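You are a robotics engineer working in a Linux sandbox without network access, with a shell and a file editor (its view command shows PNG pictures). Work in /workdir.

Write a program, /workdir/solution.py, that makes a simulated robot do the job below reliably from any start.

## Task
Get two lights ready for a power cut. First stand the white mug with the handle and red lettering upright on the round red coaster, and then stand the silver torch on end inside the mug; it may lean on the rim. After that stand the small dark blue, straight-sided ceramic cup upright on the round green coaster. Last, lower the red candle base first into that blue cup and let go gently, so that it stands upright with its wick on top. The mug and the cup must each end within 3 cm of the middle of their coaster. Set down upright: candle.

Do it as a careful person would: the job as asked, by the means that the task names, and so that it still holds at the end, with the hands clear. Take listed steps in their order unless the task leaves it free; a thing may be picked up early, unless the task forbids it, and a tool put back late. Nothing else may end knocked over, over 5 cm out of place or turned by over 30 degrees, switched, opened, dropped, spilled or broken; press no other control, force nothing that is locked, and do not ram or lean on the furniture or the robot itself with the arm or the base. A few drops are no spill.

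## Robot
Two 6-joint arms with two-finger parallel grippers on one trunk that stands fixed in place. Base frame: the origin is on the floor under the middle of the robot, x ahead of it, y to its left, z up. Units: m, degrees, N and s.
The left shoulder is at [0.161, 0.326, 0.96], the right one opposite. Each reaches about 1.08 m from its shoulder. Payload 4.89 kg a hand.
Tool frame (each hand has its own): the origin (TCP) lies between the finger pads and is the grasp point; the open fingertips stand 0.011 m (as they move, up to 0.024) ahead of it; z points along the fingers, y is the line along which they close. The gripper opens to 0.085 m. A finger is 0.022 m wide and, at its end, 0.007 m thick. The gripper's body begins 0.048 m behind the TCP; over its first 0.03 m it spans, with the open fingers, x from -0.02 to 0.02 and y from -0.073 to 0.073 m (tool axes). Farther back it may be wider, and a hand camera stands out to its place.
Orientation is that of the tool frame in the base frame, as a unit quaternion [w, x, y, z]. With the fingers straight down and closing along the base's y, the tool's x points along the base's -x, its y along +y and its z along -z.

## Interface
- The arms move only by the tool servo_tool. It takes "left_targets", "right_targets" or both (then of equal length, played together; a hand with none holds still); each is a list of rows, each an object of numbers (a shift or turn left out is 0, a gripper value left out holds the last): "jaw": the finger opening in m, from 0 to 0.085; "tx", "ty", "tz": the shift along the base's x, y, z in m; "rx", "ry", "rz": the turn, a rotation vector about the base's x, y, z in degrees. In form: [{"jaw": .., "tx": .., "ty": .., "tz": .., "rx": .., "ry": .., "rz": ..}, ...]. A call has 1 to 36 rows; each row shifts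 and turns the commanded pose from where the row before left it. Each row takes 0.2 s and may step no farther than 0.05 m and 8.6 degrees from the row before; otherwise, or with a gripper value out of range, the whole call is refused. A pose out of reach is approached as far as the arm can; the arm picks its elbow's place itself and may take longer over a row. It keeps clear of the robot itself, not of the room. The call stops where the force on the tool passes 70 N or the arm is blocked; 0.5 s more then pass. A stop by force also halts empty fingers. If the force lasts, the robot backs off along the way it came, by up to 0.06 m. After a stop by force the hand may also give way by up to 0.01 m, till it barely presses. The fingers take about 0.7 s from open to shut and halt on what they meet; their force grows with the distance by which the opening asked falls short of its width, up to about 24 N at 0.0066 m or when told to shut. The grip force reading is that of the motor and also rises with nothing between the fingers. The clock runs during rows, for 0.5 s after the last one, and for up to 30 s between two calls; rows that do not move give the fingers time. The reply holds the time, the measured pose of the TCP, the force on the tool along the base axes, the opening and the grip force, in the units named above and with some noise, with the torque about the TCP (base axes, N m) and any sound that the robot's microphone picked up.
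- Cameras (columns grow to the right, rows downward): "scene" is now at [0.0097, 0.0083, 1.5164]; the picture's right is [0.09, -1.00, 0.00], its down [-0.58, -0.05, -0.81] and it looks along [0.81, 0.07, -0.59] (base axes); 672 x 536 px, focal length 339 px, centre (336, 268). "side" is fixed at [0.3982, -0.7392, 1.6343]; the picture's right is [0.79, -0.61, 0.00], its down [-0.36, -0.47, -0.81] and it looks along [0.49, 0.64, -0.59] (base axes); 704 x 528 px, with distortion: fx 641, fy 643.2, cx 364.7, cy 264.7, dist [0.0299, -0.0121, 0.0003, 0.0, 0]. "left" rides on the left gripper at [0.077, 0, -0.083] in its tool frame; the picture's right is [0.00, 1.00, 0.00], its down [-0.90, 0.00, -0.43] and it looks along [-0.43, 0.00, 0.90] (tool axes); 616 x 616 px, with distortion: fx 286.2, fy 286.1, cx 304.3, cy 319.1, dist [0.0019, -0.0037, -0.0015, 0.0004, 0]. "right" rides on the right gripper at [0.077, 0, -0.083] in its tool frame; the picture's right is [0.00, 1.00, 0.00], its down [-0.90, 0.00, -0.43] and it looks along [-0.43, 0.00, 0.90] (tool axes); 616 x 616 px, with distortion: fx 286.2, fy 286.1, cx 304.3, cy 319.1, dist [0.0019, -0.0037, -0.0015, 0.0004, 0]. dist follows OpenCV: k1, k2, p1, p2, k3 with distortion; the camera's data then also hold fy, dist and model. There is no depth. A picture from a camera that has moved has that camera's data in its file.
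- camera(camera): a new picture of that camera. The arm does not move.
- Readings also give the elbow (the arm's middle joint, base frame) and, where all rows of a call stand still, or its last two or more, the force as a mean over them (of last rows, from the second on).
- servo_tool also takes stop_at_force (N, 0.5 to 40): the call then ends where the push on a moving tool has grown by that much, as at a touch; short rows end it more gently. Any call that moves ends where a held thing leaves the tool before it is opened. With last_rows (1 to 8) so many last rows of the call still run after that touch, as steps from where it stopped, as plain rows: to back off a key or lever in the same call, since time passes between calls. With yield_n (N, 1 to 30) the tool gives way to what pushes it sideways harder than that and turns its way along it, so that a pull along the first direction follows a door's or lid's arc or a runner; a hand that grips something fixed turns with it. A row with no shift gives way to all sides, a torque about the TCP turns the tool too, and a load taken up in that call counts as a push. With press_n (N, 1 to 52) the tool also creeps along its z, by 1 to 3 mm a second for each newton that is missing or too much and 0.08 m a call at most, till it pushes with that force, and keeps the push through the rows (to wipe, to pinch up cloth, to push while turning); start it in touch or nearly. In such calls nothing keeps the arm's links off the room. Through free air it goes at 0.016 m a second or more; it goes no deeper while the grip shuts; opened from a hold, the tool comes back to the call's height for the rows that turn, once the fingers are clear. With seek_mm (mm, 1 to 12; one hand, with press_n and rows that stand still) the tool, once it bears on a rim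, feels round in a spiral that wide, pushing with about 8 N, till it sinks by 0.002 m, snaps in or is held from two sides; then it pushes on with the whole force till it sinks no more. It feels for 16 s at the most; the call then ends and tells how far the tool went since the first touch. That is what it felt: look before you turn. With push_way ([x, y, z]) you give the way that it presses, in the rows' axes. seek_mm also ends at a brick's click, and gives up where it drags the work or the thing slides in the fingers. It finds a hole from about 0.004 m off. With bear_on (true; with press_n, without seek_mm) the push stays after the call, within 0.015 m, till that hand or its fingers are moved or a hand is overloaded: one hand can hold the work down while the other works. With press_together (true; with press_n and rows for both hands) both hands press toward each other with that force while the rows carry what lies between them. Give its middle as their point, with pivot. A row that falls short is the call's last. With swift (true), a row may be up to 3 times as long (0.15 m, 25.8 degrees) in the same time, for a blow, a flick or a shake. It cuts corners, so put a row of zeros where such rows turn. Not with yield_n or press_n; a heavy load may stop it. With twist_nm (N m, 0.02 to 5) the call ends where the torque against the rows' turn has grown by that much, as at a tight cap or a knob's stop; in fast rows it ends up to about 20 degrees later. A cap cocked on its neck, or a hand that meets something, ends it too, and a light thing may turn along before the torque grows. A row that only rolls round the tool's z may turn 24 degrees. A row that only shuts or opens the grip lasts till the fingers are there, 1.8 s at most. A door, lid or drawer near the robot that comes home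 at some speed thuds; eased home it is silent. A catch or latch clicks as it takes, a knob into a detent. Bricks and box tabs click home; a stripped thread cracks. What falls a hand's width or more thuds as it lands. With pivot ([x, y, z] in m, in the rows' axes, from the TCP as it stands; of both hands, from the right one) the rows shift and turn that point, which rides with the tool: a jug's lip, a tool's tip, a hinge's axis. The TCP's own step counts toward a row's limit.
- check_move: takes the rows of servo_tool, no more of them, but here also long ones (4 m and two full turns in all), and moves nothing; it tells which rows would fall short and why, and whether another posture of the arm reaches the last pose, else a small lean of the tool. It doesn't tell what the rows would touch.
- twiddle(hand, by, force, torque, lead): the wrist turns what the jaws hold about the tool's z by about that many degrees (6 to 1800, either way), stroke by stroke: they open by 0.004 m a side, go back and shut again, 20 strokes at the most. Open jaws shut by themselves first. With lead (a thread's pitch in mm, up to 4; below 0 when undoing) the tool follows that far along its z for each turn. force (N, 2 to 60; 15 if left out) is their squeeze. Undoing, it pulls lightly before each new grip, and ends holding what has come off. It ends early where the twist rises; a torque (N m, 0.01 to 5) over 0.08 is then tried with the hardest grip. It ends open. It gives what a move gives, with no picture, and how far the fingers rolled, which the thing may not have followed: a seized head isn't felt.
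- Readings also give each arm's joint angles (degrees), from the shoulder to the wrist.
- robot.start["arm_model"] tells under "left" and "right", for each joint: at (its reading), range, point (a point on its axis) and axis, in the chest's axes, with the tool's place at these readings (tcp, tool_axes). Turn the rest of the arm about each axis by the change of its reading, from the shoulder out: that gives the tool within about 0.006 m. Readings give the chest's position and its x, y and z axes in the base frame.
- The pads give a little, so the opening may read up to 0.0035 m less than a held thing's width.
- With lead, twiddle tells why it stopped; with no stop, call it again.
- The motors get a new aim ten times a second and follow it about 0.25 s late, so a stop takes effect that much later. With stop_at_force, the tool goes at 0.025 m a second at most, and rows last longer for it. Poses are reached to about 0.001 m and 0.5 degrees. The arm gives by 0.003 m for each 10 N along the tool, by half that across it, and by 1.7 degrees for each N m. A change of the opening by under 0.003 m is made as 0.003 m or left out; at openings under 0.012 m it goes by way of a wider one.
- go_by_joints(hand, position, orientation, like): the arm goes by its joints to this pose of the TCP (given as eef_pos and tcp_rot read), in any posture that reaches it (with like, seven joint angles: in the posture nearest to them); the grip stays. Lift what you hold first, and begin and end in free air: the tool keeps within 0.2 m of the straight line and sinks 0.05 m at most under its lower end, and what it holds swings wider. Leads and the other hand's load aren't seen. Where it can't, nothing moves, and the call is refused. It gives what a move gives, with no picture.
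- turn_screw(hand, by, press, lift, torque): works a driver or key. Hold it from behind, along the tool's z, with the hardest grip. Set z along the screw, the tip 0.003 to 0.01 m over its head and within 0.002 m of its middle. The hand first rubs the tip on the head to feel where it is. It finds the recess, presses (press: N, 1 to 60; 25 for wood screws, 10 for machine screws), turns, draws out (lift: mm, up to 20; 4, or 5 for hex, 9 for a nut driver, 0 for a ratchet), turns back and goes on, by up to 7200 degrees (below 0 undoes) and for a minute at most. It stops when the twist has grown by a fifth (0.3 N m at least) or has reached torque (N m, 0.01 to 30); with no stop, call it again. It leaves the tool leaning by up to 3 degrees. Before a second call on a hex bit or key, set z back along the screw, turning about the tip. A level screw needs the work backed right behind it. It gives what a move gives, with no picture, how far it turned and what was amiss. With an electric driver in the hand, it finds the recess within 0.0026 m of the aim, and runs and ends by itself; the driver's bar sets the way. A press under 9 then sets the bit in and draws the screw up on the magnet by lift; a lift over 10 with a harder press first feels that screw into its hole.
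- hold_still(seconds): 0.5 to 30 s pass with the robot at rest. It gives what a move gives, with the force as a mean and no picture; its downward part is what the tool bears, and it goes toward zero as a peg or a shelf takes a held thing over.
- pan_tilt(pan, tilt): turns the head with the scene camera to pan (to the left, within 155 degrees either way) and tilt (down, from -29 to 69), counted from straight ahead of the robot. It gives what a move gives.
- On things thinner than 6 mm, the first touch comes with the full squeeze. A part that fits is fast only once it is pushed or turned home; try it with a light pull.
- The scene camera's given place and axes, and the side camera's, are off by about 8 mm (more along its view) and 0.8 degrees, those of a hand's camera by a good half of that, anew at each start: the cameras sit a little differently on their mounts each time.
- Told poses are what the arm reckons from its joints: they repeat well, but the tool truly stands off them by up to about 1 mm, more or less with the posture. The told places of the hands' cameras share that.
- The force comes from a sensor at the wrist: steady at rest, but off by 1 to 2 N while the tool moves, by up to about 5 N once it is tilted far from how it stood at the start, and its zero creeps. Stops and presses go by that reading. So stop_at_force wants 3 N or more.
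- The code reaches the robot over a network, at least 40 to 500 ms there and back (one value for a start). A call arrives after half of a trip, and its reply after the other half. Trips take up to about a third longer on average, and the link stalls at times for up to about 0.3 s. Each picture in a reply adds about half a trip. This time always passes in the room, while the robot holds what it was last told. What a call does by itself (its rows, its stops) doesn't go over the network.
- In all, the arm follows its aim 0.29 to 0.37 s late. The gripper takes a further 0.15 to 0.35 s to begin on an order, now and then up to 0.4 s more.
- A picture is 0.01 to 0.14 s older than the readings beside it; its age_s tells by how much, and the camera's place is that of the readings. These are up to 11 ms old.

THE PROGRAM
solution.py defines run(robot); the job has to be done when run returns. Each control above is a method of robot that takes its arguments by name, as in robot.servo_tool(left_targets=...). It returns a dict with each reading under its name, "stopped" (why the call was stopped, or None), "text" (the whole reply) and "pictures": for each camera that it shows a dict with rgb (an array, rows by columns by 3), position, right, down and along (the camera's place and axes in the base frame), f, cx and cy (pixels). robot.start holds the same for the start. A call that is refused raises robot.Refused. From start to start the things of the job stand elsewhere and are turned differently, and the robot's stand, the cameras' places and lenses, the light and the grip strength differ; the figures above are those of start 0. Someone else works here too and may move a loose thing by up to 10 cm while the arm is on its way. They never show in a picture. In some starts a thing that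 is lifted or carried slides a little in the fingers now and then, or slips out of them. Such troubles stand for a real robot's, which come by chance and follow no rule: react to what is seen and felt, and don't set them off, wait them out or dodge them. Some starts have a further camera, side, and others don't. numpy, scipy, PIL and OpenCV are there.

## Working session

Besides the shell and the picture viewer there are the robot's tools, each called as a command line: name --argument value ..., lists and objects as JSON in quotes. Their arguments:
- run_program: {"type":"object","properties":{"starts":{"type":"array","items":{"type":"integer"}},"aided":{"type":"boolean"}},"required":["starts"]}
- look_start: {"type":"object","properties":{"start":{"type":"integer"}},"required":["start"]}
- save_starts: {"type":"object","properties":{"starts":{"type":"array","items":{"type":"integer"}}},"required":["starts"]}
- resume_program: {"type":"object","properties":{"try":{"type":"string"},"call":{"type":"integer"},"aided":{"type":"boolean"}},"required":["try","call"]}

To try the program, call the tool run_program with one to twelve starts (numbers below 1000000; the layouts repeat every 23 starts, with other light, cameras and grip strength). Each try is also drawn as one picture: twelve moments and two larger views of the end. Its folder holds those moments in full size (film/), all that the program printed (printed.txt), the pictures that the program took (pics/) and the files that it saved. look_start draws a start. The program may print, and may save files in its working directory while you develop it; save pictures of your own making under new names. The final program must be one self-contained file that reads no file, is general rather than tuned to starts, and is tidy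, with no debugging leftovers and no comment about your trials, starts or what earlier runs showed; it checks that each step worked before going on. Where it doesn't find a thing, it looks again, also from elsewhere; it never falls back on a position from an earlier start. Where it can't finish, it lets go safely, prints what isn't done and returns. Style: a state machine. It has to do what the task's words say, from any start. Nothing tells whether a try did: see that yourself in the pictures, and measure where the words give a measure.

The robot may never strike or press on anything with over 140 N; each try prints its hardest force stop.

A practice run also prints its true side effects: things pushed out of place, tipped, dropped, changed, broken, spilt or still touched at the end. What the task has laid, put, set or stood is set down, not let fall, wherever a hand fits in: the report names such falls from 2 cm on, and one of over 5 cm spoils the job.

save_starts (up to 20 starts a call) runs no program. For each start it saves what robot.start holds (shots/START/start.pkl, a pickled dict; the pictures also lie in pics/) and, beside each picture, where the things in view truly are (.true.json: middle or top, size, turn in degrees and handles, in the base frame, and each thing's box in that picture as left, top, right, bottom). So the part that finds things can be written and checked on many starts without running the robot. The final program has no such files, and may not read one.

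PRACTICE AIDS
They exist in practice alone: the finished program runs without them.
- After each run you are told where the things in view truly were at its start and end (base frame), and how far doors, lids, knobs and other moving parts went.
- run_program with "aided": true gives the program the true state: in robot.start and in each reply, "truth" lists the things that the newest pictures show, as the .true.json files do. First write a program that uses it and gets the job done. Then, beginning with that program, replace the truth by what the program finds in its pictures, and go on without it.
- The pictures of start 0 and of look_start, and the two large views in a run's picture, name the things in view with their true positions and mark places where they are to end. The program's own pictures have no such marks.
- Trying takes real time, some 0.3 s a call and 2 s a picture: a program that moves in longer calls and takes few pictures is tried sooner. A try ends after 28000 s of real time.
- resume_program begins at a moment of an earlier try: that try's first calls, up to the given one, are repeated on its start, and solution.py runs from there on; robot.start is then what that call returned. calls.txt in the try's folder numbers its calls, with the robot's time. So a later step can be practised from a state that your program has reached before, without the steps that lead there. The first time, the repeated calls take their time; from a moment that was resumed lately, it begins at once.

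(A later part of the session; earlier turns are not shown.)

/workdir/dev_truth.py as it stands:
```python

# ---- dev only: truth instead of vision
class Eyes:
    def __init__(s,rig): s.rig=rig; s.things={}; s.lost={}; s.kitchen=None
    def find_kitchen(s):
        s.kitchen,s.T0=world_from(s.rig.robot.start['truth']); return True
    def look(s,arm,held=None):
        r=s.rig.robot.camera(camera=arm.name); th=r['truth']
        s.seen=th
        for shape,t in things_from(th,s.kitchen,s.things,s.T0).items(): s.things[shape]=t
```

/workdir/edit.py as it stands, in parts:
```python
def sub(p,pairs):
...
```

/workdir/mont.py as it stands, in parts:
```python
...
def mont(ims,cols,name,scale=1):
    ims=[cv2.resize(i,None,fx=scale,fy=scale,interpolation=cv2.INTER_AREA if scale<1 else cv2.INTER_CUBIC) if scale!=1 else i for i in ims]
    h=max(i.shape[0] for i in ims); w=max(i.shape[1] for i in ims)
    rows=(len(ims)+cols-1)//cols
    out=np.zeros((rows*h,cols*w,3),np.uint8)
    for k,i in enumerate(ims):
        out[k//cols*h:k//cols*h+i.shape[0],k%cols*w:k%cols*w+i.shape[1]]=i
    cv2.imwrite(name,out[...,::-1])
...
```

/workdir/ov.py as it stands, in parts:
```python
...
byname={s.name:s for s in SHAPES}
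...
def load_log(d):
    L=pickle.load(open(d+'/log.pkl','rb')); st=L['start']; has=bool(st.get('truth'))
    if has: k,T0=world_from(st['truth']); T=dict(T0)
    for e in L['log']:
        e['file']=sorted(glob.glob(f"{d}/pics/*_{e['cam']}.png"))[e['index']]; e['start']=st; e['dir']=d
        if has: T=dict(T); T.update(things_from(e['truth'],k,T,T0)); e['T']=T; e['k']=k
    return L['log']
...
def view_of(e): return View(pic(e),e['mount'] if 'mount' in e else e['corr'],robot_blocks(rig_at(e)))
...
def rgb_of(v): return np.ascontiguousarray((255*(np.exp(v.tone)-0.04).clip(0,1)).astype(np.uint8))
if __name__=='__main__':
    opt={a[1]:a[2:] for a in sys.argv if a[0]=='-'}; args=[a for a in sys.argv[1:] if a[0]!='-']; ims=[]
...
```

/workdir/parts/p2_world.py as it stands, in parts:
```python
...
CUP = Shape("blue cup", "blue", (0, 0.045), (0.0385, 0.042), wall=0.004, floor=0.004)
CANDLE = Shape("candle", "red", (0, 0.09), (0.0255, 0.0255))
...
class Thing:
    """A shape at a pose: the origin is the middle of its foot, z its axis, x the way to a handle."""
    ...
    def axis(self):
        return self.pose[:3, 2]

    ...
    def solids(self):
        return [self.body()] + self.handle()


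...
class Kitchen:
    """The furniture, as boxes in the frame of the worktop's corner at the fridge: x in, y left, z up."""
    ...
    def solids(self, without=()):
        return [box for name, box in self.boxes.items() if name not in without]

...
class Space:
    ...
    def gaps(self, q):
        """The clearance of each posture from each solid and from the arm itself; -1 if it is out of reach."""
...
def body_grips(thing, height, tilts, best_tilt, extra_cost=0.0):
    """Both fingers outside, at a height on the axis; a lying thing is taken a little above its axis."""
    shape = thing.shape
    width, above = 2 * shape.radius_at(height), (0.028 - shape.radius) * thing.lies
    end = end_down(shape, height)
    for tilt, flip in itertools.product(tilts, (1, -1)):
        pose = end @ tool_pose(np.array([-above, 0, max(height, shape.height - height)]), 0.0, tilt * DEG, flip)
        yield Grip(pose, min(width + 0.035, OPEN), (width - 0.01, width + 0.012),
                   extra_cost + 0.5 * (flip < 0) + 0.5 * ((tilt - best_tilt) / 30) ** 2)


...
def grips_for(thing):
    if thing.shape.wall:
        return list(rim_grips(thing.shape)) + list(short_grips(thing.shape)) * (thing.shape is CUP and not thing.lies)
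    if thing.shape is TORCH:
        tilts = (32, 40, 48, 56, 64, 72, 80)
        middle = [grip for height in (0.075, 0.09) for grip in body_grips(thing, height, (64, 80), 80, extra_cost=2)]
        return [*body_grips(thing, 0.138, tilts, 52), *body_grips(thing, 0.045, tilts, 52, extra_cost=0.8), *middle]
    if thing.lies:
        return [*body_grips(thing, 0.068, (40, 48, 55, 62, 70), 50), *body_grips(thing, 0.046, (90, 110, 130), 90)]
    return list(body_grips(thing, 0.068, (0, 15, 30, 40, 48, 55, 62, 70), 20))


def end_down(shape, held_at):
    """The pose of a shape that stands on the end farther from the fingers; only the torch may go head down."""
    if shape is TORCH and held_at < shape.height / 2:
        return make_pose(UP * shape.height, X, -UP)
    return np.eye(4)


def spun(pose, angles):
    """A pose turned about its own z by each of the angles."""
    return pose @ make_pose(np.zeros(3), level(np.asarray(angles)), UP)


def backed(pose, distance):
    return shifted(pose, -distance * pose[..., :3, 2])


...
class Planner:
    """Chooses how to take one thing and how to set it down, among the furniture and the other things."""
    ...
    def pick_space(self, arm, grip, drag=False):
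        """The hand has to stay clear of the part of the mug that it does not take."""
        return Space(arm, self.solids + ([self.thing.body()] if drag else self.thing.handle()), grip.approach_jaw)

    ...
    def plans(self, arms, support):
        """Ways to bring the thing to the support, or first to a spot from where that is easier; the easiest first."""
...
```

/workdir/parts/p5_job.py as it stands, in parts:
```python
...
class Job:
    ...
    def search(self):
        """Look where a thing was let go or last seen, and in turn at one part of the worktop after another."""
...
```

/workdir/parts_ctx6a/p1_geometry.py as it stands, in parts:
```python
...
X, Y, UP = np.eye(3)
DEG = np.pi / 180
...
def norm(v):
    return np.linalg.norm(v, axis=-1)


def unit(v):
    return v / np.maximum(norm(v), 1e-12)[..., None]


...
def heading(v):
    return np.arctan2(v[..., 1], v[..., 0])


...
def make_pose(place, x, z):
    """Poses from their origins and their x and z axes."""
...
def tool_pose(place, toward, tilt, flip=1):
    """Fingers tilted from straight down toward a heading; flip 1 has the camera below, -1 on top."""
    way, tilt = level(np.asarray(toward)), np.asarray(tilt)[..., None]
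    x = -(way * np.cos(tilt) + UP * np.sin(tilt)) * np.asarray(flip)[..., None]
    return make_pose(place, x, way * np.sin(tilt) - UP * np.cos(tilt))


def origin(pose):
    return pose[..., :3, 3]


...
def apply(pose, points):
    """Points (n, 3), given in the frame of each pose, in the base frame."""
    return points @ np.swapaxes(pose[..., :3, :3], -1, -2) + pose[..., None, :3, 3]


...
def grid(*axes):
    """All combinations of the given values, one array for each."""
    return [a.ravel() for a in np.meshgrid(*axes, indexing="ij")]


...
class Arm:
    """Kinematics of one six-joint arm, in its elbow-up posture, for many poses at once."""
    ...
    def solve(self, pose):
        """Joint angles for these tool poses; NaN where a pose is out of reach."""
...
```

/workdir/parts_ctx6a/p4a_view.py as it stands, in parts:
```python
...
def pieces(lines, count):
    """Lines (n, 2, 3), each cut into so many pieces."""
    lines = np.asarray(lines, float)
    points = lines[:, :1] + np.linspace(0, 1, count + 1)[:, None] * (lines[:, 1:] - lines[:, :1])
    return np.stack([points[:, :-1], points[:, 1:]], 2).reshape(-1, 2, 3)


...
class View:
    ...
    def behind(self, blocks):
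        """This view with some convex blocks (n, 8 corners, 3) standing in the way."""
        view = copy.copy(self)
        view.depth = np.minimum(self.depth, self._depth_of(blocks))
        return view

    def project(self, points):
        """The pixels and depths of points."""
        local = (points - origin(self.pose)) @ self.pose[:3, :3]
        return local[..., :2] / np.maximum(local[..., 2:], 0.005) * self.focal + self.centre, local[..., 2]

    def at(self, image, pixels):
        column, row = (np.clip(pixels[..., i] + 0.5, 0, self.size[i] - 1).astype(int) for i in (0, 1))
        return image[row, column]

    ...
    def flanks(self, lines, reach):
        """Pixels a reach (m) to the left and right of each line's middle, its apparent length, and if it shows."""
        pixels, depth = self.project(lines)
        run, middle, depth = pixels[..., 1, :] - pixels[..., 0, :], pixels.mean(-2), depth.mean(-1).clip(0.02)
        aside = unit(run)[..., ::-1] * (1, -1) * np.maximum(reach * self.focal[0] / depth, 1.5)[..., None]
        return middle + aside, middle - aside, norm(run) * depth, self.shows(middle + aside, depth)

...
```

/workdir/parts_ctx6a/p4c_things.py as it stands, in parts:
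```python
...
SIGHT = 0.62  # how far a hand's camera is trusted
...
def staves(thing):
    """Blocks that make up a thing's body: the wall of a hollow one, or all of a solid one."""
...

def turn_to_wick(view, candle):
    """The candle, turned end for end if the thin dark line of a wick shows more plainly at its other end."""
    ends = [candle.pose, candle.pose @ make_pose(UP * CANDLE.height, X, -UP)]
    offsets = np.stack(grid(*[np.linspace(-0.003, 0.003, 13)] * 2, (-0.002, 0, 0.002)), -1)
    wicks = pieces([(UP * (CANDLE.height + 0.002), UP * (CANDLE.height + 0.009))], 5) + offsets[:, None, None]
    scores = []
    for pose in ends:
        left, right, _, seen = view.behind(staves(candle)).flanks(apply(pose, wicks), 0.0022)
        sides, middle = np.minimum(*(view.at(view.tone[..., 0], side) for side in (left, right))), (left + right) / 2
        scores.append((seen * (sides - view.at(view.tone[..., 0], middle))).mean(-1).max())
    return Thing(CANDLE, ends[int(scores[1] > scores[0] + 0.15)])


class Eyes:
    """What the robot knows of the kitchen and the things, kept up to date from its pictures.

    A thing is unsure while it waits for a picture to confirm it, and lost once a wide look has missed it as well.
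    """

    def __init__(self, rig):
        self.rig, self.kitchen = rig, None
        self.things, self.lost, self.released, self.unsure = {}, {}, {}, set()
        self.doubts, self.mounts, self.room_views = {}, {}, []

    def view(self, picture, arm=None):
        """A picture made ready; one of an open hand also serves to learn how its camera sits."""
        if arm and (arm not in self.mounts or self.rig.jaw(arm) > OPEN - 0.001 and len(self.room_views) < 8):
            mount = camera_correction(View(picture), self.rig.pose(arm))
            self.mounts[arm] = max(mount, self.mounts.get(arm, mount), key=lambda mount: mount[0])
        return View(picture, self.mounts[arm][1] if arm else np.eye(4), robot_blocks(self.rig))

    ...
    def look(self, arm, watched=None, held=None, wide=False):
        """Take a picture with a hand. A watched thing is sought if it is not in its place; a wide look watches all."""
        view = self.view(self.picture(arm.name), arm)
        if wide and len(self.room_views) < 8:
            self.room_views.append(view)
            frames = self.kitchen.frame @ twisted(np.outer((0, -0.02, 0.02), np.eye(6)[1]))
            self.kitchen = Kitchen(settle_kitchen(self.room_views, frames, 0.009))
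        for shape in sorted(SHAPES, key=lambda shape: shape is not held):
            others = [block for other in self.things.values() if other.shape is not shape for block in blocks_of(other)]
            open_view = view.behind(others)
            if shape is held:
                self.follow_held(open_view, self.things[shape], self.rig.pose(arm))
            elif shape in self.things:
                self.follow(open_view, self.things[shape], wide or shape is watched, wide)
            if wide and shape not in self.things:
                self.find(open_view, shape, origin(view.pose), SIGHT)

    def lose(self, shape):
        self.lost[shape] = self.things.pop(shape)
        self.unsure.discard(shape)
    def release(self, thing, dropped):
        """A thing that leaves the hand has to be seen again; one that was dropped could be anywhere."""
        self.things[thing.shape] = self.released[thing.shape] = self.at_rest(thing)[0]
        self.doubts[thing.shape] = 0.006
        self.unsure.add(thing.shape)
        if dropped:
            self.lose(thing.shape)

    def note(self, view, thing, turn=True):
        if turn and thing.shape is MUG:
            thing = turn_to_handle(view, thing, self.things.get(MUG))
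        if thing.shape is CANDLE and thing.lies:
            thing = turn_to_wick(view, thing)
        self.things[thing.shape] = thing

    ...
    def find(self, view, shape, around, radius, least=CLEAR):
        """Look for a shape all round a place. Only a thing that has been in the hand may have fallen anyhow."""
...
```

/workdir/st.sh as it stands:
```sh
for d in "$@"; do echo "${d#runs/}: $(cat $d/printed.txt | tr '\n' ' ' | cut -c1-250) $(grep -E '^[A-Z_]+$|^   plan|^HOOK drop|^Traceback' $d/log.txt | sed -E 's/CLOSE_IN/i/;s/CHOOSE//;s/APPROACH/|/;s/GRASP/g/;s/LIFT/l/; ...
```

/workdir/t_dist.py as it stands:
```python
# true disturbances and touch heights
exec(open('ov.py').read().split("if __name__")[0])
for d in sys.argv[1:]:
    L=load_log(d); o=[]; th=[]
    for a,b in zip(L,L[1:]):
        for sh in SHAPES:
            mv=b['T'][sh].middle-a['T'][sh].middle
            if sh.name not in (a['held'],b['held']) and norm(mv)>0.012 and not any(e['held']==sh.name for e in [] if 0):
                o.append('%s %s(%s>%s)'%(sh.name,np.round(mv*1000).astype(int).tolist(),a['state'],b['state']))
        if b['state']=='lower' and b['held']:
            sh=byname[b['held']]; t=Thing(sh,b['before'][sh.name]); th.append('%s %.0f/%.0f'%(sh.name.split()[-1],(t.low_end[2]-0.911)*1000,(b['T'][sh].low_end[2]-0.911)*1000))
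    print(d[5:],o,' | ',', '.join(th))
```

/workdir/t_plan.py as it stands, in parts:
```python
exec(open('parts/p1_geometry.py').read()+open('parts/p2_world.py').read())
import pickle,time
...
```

View /workdir/view/a.png

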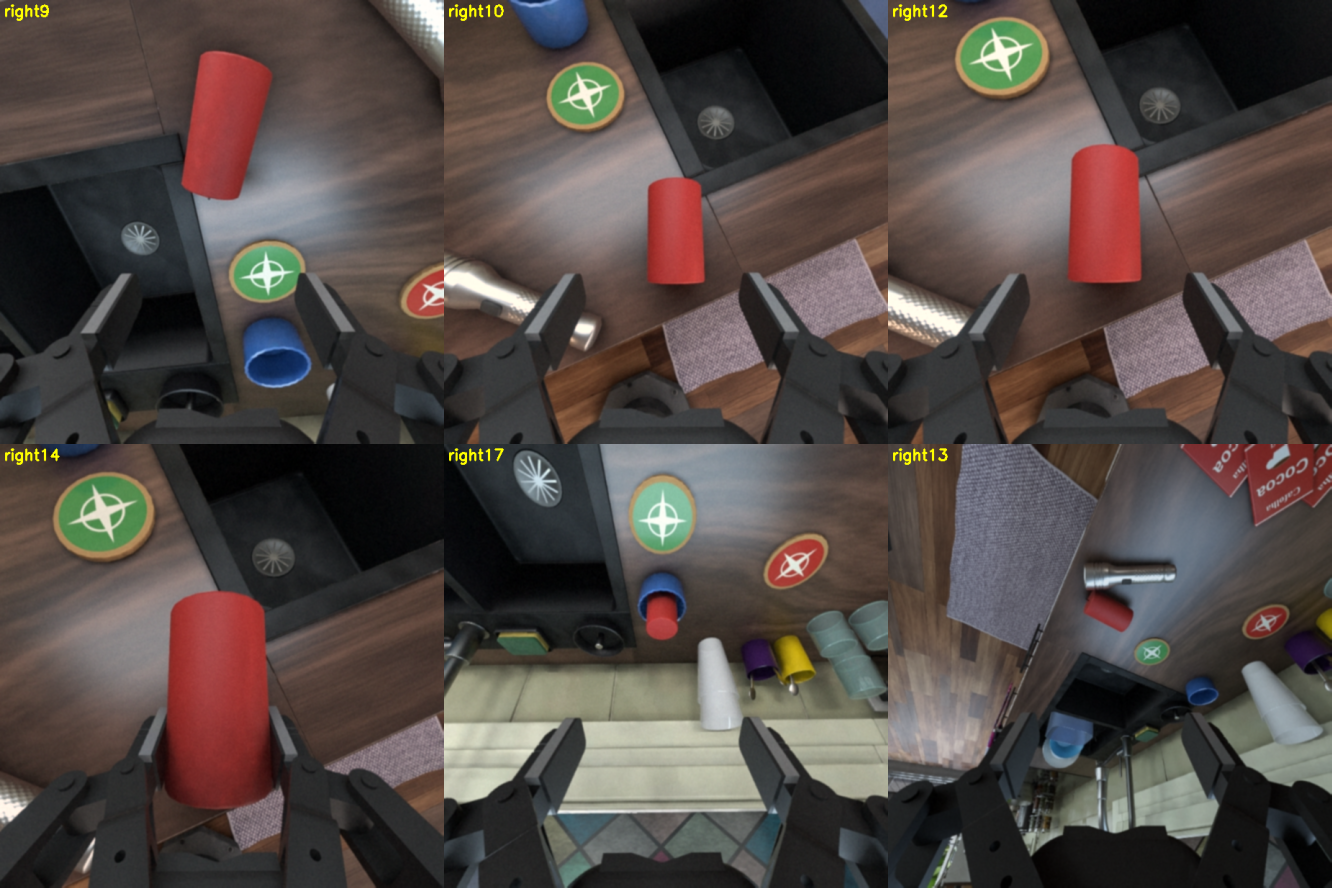

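```bash
cd /workdir && cat > t_wick.py <<'EOF'
exec(open('ov.py').read().split("if __name__")[0])
import re
def ends(view,candle):
    ends = [candle.pose, candle.pose @ make_pose(UP * CANDLE.height, X, -UP)]
    offsets = np.stack(grid(*[np.linspace(-0.003, 0.003, 13)] * 2, (-0.002, 0, 0.002)), -1)
    wicks = pieces([(UP * (CANDLE.height + 0.002), UP * (CANDLE.height + 0.009))], 5) + offsets[:, None, None]
    o=[]; crops=[]; im=rgb_of(view); vb=view.behind(staves(candle))
    for pose in ends:
        left, right, length, seen = vb.flanks(apply(pose, wicks), 0.0022)
        sides, middle = np.minimum(*(view.at(view.tone[..., 0], side) for side in (left, right))), (left + right) / 2
        eye=apply(np.linalg.inv(pose),origin(view.pose)[None])[0]-UP*CANDLE.height
        o.append('%.2f seen %.2f d%.2f el%3.0f'%((seen * (sides - view.at(view.tone[..., 0], middle))).mean(-1).max(),seen.mean(),norm(eye),np.arcsin(eye[2]/norm(eye))/DEG))
        p=view.project(apply(pose,(UP*0.093)[None]))[0][0]; crops.append(cv2.resize(cv2.getRectSubPix(im,(50,50),(float(p[0]),float(p[1]))),(125,125),interpolation=cv2.INTER_CUBIC))
    return o,np.hstack(crops)
ims=[]
for d in sys.argv[1:]:
    L=load_log(d); m=re.search(r'HOOK drop \[.*?\] (\[.*?\])',open(d+'/log.txt').read()); ax=np.array(eval(m.group(1)))*(1,1,0); n=0
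    for e in L:
        if 'after' in e and 'candle' in e['after'] and not e['held']:
            c=Thing(CANDLE,e['after']['candle'])
            if c.lies and n<7:
                n+=1; ok=c.axis@ax>0
                if not ok: c=Thing(CANDLE,c.pose @ make_pose(UP * CANDLE.height, X, -UP))
                o,im=ends(view_of(e),c); print(d[-2:],e['cam'][0],e['index'],e['state'][:5],'ok ' if ok else 'BAD','wick',o[0],'| base',o[1]); cv2.putText(im,'%s %d'%(d[-2:],e['index']),(2,14),0,0.5,(255,255,0),1); ims.append(im)
mont(ims,6,'view/a.png',1)
EOF
python3 t_wick.py runs/020_*; sed -n 1,200p parts/p4a_view.py | sed -n '/^class View/,/^def refine/p'
```

```text
78 r 8 searc ok  wick 0.21 seen 1.00 d0.38 el 21 | base 0.00 seen 0.00 d0.42 el-33
78 r 9 appro ok  wick 0.16 seen 0.99 d0.42 el 32 | base 0.00 seen 0.00 d0.47 el-41
78 r 10 appro ok  wick 0.15 seen 0.96 d0.43 el 13 | base 0.00 seen 0.00 d0.46 el-24
78 r 11 appro ok  wick 0.14 seen 1.00 d0.42 el 36 | base 0.00 seen 0.00 d0.47 el-45
78 r 12 appro ok  wick 0.33 seen 0.98 d0.31 el 18 | base 0.00 seen 0.00 d0.35 el-32
78 r 13 appro ok  wick 0.12 seen 0.95 d0.43 el  9 | base 0.00 seen 0.04 d0.46 el-21
78 r 14 appro ok  wick 0.34 seen 0.99 d0.31 el 13 | base 0.00 seen 0.00 d0.34 el-27
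81 r 8 searc ok  wick 0.00 seen 0.00 d0.43 el-38 | base 0.06 seen 0.99 d0.38 el 28
81 r 9 appro ok  wick 0.04 seen 0.09 d0.44 el-16 | base 0.08 seen 0.99 d0.42 el  4
81 r 10 appro ok  wick 0.08 seen 0.04 d0.32 el-18 | base 0.02 seen 0.96 d0.30 el  2
81 r 11 appro ok  wick 0.00 seen 0.00 d0.46 el-43 | base 0.01 seen 1.00 d0.40 el 34
81 r 12 appro ok  wick 0.06 seen 0.26 d0.44 el-17 | base 0.00 seen 0.94 d0.42 el  6
81 r 13 appro ok  wick 0.00 seen 0.00 d0.33 el-34 | base 0.00 seen 1.00 d0.29 el 19
81 r 14 appro ok  wick 0.00 seen 0.00 d0.45 el-27 | base 0.02 seen 0.97 d0.41 el 16
82 r 8 searc ok  wick 0.00 seen 0.00 d0.45 el-40 | base 0.05 seen 0.99 d0.40 el 30
82 r 9 close BAD wick 0.12 seen 0.21 d0.19 el-15 | base 0.01 seen 0.24 d0.19 el-13
82 r 10 close BAD wick 0.00 seen 0.00 d0.21 el-21 | base 0.03 seen 0.89 d0.19 el -5
82 r 11 close BAD wick 0.00 seen 0.00 d0.22 el-29 | base 0.02 seen 1.00 d0.19 el  5
82 r 12 close BAD wick 0.00 seen 0.00 d0.17 el-28 | base 0.01 seen 0.90 d0.15 el -4
82 r 13 close BAD wick 0.00 seen 0.00 d0.12 el-25 | base 0.00 seen 0.02 d0.12 el-19
class View:
    """A picture freed of distortion and colour cast, its camera's pose, and how near the known things in it are."""

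    def __init__(self, picture, correction=np.eye(4), robot=()):
        self.focal = np.array([picture["f"], picture.get("fy", picture["f"])])
        self.centre = np.array([picture["cx"], picture["cy"]])
        self.size = np.array(picture["rgb"].shape[1::-1])
        self.pose = make_pose(*(np.array(picture[key], float) for key in ("position", "right", "along"))) @ correction
        self.depth = self._depth_of(robot)
        lens = np.vstack([np.c_[np.diag(self.focal), self.centre], UP])
        maps = cv2.initUndistortRectifyMap(lens, np.array(picture.get("dist", np.zeros(5)), float), None, lens,
                                           self.size.tolist(), cv2.CV_32FC1)
        rgb = cv2.remap(np.float32(picture["rgb"]) / 255, *maps, cv2.INTER_LINEAR, borderMode=cv2.BORDER_REPLICATE)
        rgb, gripper = cv2.GaussianBlur(rgb, (0, 0), 0.8), self.depth < 0.1
        if gripper.any():
            grey = np.median(rgb[gripper], 0) + 0.01
            rgb *= grey[1] / grey
        self.tone = np.log(rgb + 0.04)
        red, blue = self.tone[..., 0] - self.tone[..., 1], self.tone[..., 2] - self.tone[..., 1]
        pale = self.tone[..., 1] - np.abs(red) - np.abs(blue)
        self.tints = {"red": (red - np.abs(blue) - 0.2) / 0.3, "green": (-np.maximum(red, blue) - 0.02) / 0.1,
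                      "blue": (np.minimum(blue, 0.2 - red) - 0.14) / 0.18,
                      "white": (pale + 1.6) / 0.7, "silver": (pale + 1.9) / 0.9}
        self.tints["plain red"] = cv2.erode(self.tints["red"], np.ones((5, 5)))
        self.ribbing = cv2.GaussianBlur(np.abs(cv2.Sobel(self.tone[..., 1], -1, 0, 1)), (0, 0), 1.5) + 0.025

    def _depth_of(self, blocks):
        depths = np.full(self.size[::-1], np.inf, np.float32)
        pixels, depth = self.project(np.reshape(blocks, (-1, 8, 3)))
        for i in np.argsort(-depth.mean(1)):
            if depth[i].max() > 0.02:
                cv2.fillConvexPoly(depths, cv2.convexHull(np.int32(pixels[i].clip(-2e4, 2e4))), float(depth[i].mean()))
        return depths

    def behind(self, blocks):
        """This view with some convex blocks (n, 8 corners, 3) standing in the way."""
        view = copy.copy(self)
        view.depth = np.minimum(self.depth, self._depth_of(blocks))
        return view

    def project(self, points):
        """The pixels and depths of points."""
        local = (points - origin(self.pose)) @ self.pose[:3, :3]
        return local[..., :2] / np.maximum(local[..., 2:], 0.005) * self.focal + self.centre, local[..., 2]

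    def at(self, image, pixels):
        column, row = (np.clip(pixels[..., i] + 0.5, 0, self.size[i] - 1).astype(int) for i in (0, 1))
        return image[row, column]

    def shows(self, pixels, depth):
        inside = ((pixels > 2) & (pixels < self.size - 3)).all(-1)
        return inside & (depth > 0.03) & (depth < self.at(self.depth, pixels))

    def flanks(self, lines, reach):
        """Pixels a reach (m) to the left and right of each line's middle, its apparent length, and if it shows."""
        pixels, depth = self.project(lines)
        run, middle, depth = pixels[..., 1, :] - pixels[..., 0, :], pixels.mean(-2), depth.mean(-1).clip(0.02)
        aside = unit(run)[..., ::-1] * (1, -1) * np.maximum(reach * self.focal[0] / depth, 1.5)[..., None]
        return middle + aside, middle - aside, norm(run) * depth, self.shows(middle + aside, depth)

    def has(self, colour, pixels):
        """How surely these pixels have the colour, from 0 to 1."""
        return self.at(self.tints[colour], pixels).clip(0, 1)

    def edge(self, left, right):
        """How clearly an edge of any colours runs between these pixels, from 0 to 1."""
        middle, along = (left + right) / 2, (left - right)[..., ::-1] * (0.5, -0.5)
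        change = [np.abs(self.at(self.tone, a) - self.at(self.tone, b)).max(-1)
                  for a, b in ((left, right), (middle + along, middle - along))]
        return np.maximum(change[0] - change[1], 0) / (change[0] + 0.2)


def refine(score, freedoms, reaches, count=160):
```

View /workdir/view/a.png

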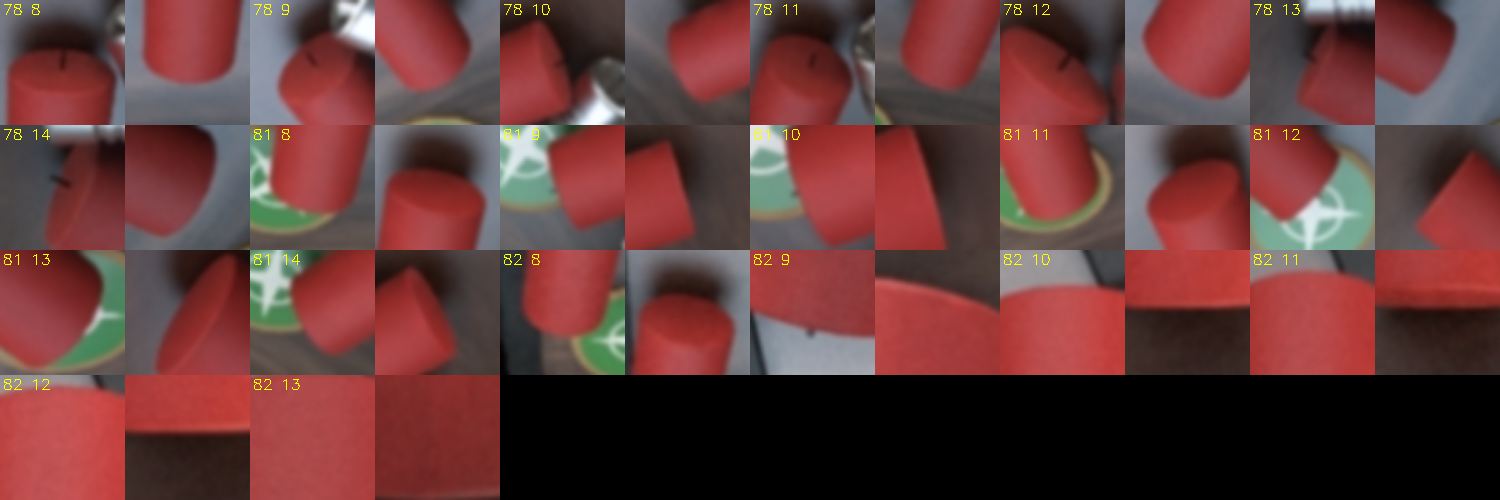

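```bash
cd /workdir && python3 - <<'EOF'
exec(open('edit.py').read())
sub('parts/p4c_things.py',[
(('def turn_to_wick(','class Eyes:'),'''def reversed_ends(thing):
    return Thing(thing.shape, thing.pose @ make_pose(UP * thing.shape.height, X, -UP))


def way_to_wick(view, candle):
    """A vector toward the end that shows the thin dark line of a wick, or away from an end face that shows none."""
    offsets = np.stack(grid(*[np.linspace(-0.003, 0.003, 13)] * 2, (-0.002, 0, 0.002)), -1)
    wicks = pieces([(UP * (CANDLE.height + 0.002), UP * (CANDLE.height + 0.009))], 5) + offsets[:, None, None]
    view, way = view.behind(staves(candle)), np.zeros(3)
    for end in (candle, reversed_ends(candle)):
        left, right, _, seen = view.flanks(apply(end.pose, wicks), 0.0022)
        left, right, middle = (view.at(view.tone[..., 0], pixels) for pixels in (left, right, (left + right) / 2))
        facing = unit(origin(view.pose) - reversed_ends(end).foot) @ end.axis
        expected = seen.mean() * np.interp(facing, (0, 0.25), (0.05, 0.1))
        way += end.axis * ((seen * (np.minimum(left, right) - middle)).mean(-1).max() - expected)
    return way


'''),
('''        self.doubts, self.mounts, self.room_views = {}, {}, []
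''','''        self.doubts, self.mounts, self.room_views = {}, {}, []
        self.wick = np.zeros(3)  # the sum of what pictures tell of the way in which a lying candle points
'''),
('''                self.find(open_view, shape, origin(view.pose), SIGHT)
''','''                self.find(open_view, shape, origin(view.pose), SIGHT)
        if wide and CANDLE in self.things and self.things[CANDLE].lies and norm(self.wick) < 0.1:
            self.unsure.add(CANDLE)
'''),
('''        self.unsure.add(thing.shape)
        if dropped:
''','''        self.unsure.add(thing.shape)
        self.wick = 0.1 * thing.axis * (thing.shape is CANDLE and not dropped)
        if dropped:
'''),
('''        if thing.shape is CANDLE and thing.lies:
            thing = turn_to_wick(view, thing)
''','''        if turn and thing.shape is CANDLE and thing.lies:
            self.wick += way_to_wick(view, thing)
            thing = thing if self.wick @ thing.axis >= 0 else reversed_ends(thing)
'''),
])
sub('parts/p2_world.py',[
('''        return [*body_grips(thing, 0.068, (40, 48, 55, 62, 70), 50), *body_grips(thing, 0.046, (90, 110, 130), 90)]
''','''        grips = [*body_grips(thing, 0.068, (40, 48, 55, 62, 70), 50), *body_grips(thing, 0.046, (90, 110, 130), 90),
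                 *body_grips(thing, 0.075, (90,), 90, 0.5), *body_grips(thing, 0.015, (90, 120), 90, 0.5)]
        return grips + [replace(grip, approach_jaw=grip.widths[1], cost=grip.cost + 0.7) for grip in grips]
'''),
('''    end = end_down(shape, height)
    for tilt, flip in itertools.product(tilts, (1, -1)):
        pose = end @ tool_pose(np.array([-above, 0, max(height, shape.height - height)]), 0.0, tilt * DEG, flip)
''','''    end = end_down(shape, height)
    for tilt, flip in itertools.product(tilts, (1, -1)):
        pose = end @ tool_pose(np.array([-above, 0, abs(height - end[2, 3])]), 0.0, tilt * DEG, flip)
'''),
])
EOF
cat > t_wick2.py <<'EOF'
exec(open('ov.py').read().split("if __name__")[0])
import re
for d in sys.argv[1:]:
    L=load_log(d); m=re.search(r'HOOK drop \[.*?\] (\[.*?\])',open(d+'/log.txt').read()); ax=np.array(eval(m.group(1)))*(1,1,0); o=[]; last=None
    for e in L:
        if 'after' in e and 'candle' in e['after'] and not e['held']:
            c=Thing(CANDLE,e['after']['candle'])
            if c.lies:
                if c.axis@ax<0: c=reversed_ends(c)
                o.append(way_to_wick(view_of(e),c)@c.axis); last=e,c
    if last:
        e,c=last; T={byname[n]:Thing(byname[n],p) for n,p in e['after'].items()}; T[CANDLE]=c; k=Kitchen(e['kitchen2']); arms=[Arm(h,e['start']) for h in ('left','right')]
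        t0=time.time(); pl=Planner(k,T,CANDLE); ps=pl.plans(arms,T[CUP]); print(d[-2:],np.round(o,2),[(p.arm.name,'%.1f'%p.cost,p.support.shape.name,p.grip.approach_jaw) for p in ps[:2]],'%.1fs'%(time.time()-t0), c.middle,c.axis)
        if not ps:
            names=list(k.boxes)+[o.shape.name for o in pl.others for _ in o.solids()]+['own']; res=[]
            for arm in arms:
                for g in grips_for(c):
                    pick=spun(c.pose,heading(-UP@c.pose[:3,:3]))@g.pose; q=arm.solve(np.array([pick,backed(pick,0.05),backed(pick,.1)]))
                    if not np.isnan(q).any(): G=pl.pick_space(arm,g).gaps(q).min(0); res.append((round(G.min()*1000),names[G.argmin()],arm.name,round(np.arccos(-g.pose[2,2])/DEG),round(g.pose[2,3]*1000),round(g.approach_jaw*1000)))
            print(sorted(res,reverse=True)[:6])
EOF
python3 t_wick2.py runs/020_*;  time python3 t_lie.py candle 46 | head -1
```

```text
78 [0.11 0.06 0.06 0.04 0.24 0.04 0.25 0.01] [('right', '2.5', 'free spot', 0.085), ('right', '2.6', 'free spot', 0.085)] 2.3s [ 0.66 -0.33  0.94] [-1.    0.01  0.  ]
81 [0.04 0.01 0.11 0.09 0.11 0.1  0.07 0.09] [('right', '2.6', 'blue cup', np.float64(0.063)), ('right', '3.6', 'free spot', np.float64(0.063))] 1.5s [ 0.72 -0.34  0.94] [ 0.98 -0.18  0.  ]
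82 [0.05 0.11 0.01 0.05 0.03 0.  ] [('right', '0.4', 'blue cup', 0.085), ('right', '0.8', 'blue cup', 0.085)] 1.2s [ 0.69 -0.39  0.94] [ 0.93 -0.38  0.  ]
none []
real	0m53.305s
user	1m38.905s
sys	0m0.266s
```

```bash
cd /workdir && python3 t_dist.py runs/020_start83; grep -E 'look|plan|HOOK|stopped|^LOWER|^LET' runs/020_start83/log.txt | cut -c1-165 | sed -n '8,62p'
```

```text
020_start83 ['candle [20, 21, 3](close_in>retreat)', 'blue cup [66, 19, 0](close_in>close_in)']  |  candle 43/42, candle 43/42, candle 43/42
HOOK drop [0.664, -0.235, 0.953] [0.373, -0.556, 0.742]
LET_GO
   #32 look right6 torch moved [-3.0, -1.0, 0.0] turned 0 | bluc 0.90/1.00 grec 0.78/1.00 tort 0.77/1.00
   #34 look right7  | grec 0.83/1.00 tort 0.88/1.00
   #36 look right8 torch moved [-2.0, -2.0, 0.0] turned 1 | grec 0.89/1.00 tort 0.87/1.00
   #38 look right9  | grec 0.73/1.00
   #40 look right10 blue cup moved [-5.0, 0.0, 0.0] turned 0 | bluc 0.90/1.00 redc 0.89/1.00
   #42 look right11  | grec 0.75/1.00 tort 0.90/1.00
   #44 look right12 white mug moved [3.0, 2.0, 0.0] turned 0 | redc 0.92/1.00 whim 0.94/0.88 tort 0.77/0.72
   #46 look right13  | bluc 0.91/1.00 grec 0.95/1.00 tort 0.87/0.95
   #48 look right14 candle FOUND; candle UNSURE | bluc 0.89/1.00 canc 0.70/0.89 grec 1.04/0.74 redc 0.83/1.00 tort 0.73/1.00
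   plan candle right -> blue cup cost 0.42 tilt 40/40 head 0/0
   #50 look right15 candle moved [7.0, 4.0, 0.0] turned 0; torch moved [4.0, 2.0, 0.0] turned 1 | bluc 0.85/1.00 canc 0.58/1.00 grec 0.92/1.00 redc 0.55/0.83 tort 0.
   #53 look right16 candle UNSURE | bluc 0.73/0.52 canc 0.52/1.00 grec 0.94/1.00 redc 0.59/0.38 tort 0.81/0.88
   #55 look right17  | bluc 0.83/1.00 canc 0.59/1.00 grec 0.90/1.00 redc 0.53/0.76 tort 0.85/1.00
   plan candle right -> blue cup cost 0.97 tilt 40/40 head 140/40
   #57 look right18 candle moved [-6.0, -2.0, 0.0] turned 0; torch moved [-5.0, -4.0, 0.0] turned 0 | canc 0.79/1.00 grec 1.06/0.79 tort 0.81/1.00
   #60 look right19  | canc 0.98/1.00 grec 1.06/0.79 tort 0.90/0.45
   #63 look right20  | canc 0.95/1.00 grec 1.03/0.84
   #66 look right21  | canc 0.93/1.00 grec 1.06/0.74
   #69 look right22 red coaster moved [-3.0, -2.0, 0.0] turned 0 | canc 0.94/1.00 redc 0.99/1.00
LOWER
   #70 t231 r 15 g5 [1.0285, -0.2471, 1.0181] F [-3.7, -1.4, 2.1] gap 0.0516 stopped in row 10 (right hand): the force on the tool changed by as much as was  
   #71 look right23 candle UNSURE | canc 0.92/1.00 redc 1.00/1.00
   #73 look right24 candle UNSURE | canc 0.92/1.00 redc 0.98/1.00
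   #75 look right25 candle UNSURE | canc 0.93/1.00 redc 0.99/1.00
LOWER
   #76 t246 r 14 g5 [1.0284, -0.2471, 1.0183] F [-4.4, -1.6, 2.2] gap 0.0516 stopped in row 9 (right hand): the force on the tool changed by as much as was a 
   #77 look right26 candle UNSURE | canc 0.92/1.00 redc 0.99/1.00
   #79 look right27 candle UNSURE | canc 0.95/1.00 redc 0.98/1.00 tort 0.97/0.24
   #81 look right28 candle UNSURE | canc 0.92/1.00 redc 0.98/1.00
LOWER
   #82 t260 r 14 g5 [1.0282, -0.2462, 1.0182] F [-3.7, -1.1, 2.4] gap 0.0516 stopped in row 9 (right hand): the force on the tool changed by as much as was a 
   #83 look right29 candle UNSURE | canc 0.94/1.00 redc 1.00/1.00
   #85 look right30 candle UNSURE | canc 0.93/1.00 redc 0.98/1.00 tort 0.86/0.26
   #88 look right31 blue cup moved [-6.0, -2.0, 0.0] turned 0; candle UNSURE | bluc 0.87/1.00 canc 0.93/1.00 redc 0.97/1.00 tort 0.78/0.47
LOWER
   #90 t279 r 16 g4 [0.9175, -0.1952, 0.9782] F [-3.7, -1.4, 2.1] gap 0.0516 stopped in row 8 (right hand): the force on the tool changed by as much as was a 
LET_GO
   #94 look right32 candle moved [5.0, 7.0, 0.0] turned 0 | bluc 0.89/1.00 canc 0.94/1.00 redc 0.94/1.00 tort 0.81/0.90
   plan candle right -> blue cup cost 0.41 tilt 30/30 head 10/10
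   #96 look right33 red coaster moved [3.0, 3.0, 0.0] turned 0 | bluc 0.94/0.90 canc 0.96/1.00 redc 0.81/1.00 tort 0.76/0.46
   #99 look right34  | bluc 0.93/0.70 canc 0.95/1.00 redc 0.84/1.00
   #102 look right35  | bluc 0.12/0.45 canc 0.97/1.00 redc 0.83/0.93
   #105 look right36 blue cup UNSURE | bluc 0.18/0.55 canc 0.95/1.00 redc 0.86/1.00
   #107 look right37 blue cup UNSURE | bluc 0.09/0.41 canc 0.95/1.00 redc 0.85/1.00
LOWER
   #109 t324 r 16 g4 [0.9188, -0.1952, 0.9787] F [-1.7, -0.7, 1.1] gap 0.052 stopped in row 9 (right hand): the force on the tool changed by as much as was a 
LET_GO
   #113 look right38 blue cup UNSURE | bluc 0.21/0.85 canc 0.96/1.00 redc 0.82/1.00 tort 0.86/0.42
   #115 look right39 blue cup moved [69.0, 23.0, 0.0] turned 0 | bluc 0.92/1.00 canc 0.89/1.00 redc 0.88/1.00 tort 0.76/0.66
   plan candle right -> blue cup cost 1.23 tilt 55/55 head 10/10
   #117 look right40  | bluc 0.86/0.59 canc 0.96/1.00 redc 0.70/1.00 tort 0.89/0.27
   #120 look right41  | bluc 0.81/0.54 canc 0.99/1.00 redc 0.66/1.00
   #123 look right42  | bluc 0.82/0.42 canc 0.98/1.00 redc 0.63/1.00
```

```bash
cd /workdir && ls && cat build.sh && wc -l parts/* && ls runs | tail -30
```

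```text
an.py
brief.sh
build.sh
cal.pkl
cal0_left.npy
cal0_right.npy
cam.py
col.pkl
det0.pkl
det1.pkl
dev_log.py
dev_truth.py
ds.py
e2.py
e3.py
e4.py
e5.py
edit.py
ev.pkl
ev.py
evh.pkl
evh.py
evt.pkl
evt.py
explore.py
fing.pkl
hook_deep.py
hook_drop.py
hook_lie.py
hook_resume.py
lay.py
m.py
mc3.pkl
mont.py
ov.py
parts
parts_ctx2
parts_ctx3
parts_ctx4
parts_ctx5a
parts_ctx6a
pics
prof.pkl
rp.py
runs
shots
solution.py
st.sh
start0
summ.py
t_103.py
t_cal.py
t_cal2.py
t_col.py
t_cov.py
t_det.py
t_det2.py
t_dist.py
t_far.py
t_far2.py
t_far3.py
t_fing.py
t_fing2.py
t_fp.py
t_fp2.py
t_glob.py
t_h.py
t_held.py
t_k2.py
t_k3.py
t_kin.py
t_kit.py
t_lie.py
t_load.py
t_mc.py
t_mc2.py
t_mc3.py
t_mos.py
t_none.py
t_none2.py
t_ov.py
t_plan.py
t_prof.py
t_prof2.py
t_shape.py
t_show.py
t_sift.py
t_tray.py
t_wb.py
t_wb2.py
t_why.py
t_wick.py
t_wick2.py
truthworld.py
v1.py
view
wb.pkl
#!/bin/bash
# usage: build.sh truth|dev|final
cd /workdir
case $1 in
 truth) cat parts/p1*.py parts/p2*.py parts/p3*.py truthworld.py dev_truth.py parts/p5*.py dev_log.py;;
 dev) cat parts/p[1-5]*.py dev_log.py;;
 hook) cat parts/p[1-5]*.py dev_log.py $2;;
 final) cat parts/p[1-5]*.py;;
esac > solution.py
python -c "import ast;ast.parse(open('solution.py').read())"; wc -l solution.py
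  260 parts/p1_geometry.py
  485 parts/p2_world.py
   54 parts/p3_rig.py
  148 parts/p4a_view.py
   47 parts/p4b_kitchen.py
  407 parts/p4c_things.py
  315 parts/p5_job.py
 1716 total
014_start101
014_start102
014_start103
014_start104
014_start105
014_start106
014_start107
014_start108
014_start109
014_start110
014_start111
015_start103
016_start103
017_start103
018_start71
018_start72
018_start73
018_start74
018_start75
018_start76
019_start71
019_start72
019_start73
019_start77
020_start78
020_start79
020_start80
020_start81
020_start82
020_start83
```

```bash
cd /workdir; cat hook_lie.py
```

```text
# ---- dev only: the program first lays the candle on its side itself, to test the recovery
_carry=Job.carry; _LAID=[]
def _carry2(self):
    if _LAID or self.plan.thing.shape is not CANDLE or not self.holding(): return _carry(self)
    _LAID.append(1); arm=self.plan.arm; rng=np.random.default_rng(int(self.rig.robot.start['pictures']['scene']['rgb'].sum()))
    pose=self.rig.pose(arm); c=self.carried()
    for _ in range(30):
        axis=level(np.array(rng.uniform(-np.pi,np.pi))); goal=shifted(twisted(np.r_[0,0,0,axis*42*DEG])@shifted(pose,-c.middle),c.middle+0.0*UP+self.eyes.kitchen.inward*0.03)
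        if self.space(arm).gaps_along(line_between(pose,goal)).min()>0.005: break
    self.rig.move(arm,goal,CARRYING); _say('HOOK drop',_r(self.carried().low_end),_r(self.carried().axis))
    self.rig.servo(arm,[{'jaw':OPEN}]); self.rig.move(arm,backed(self.rig.pose(arm),0.06),CLOSE); self.rig.servo(arm,[{'jaw':0.0}])
    return _carry(self)
Job.carry=_carry2
STEPS=STEPS[3:]
```

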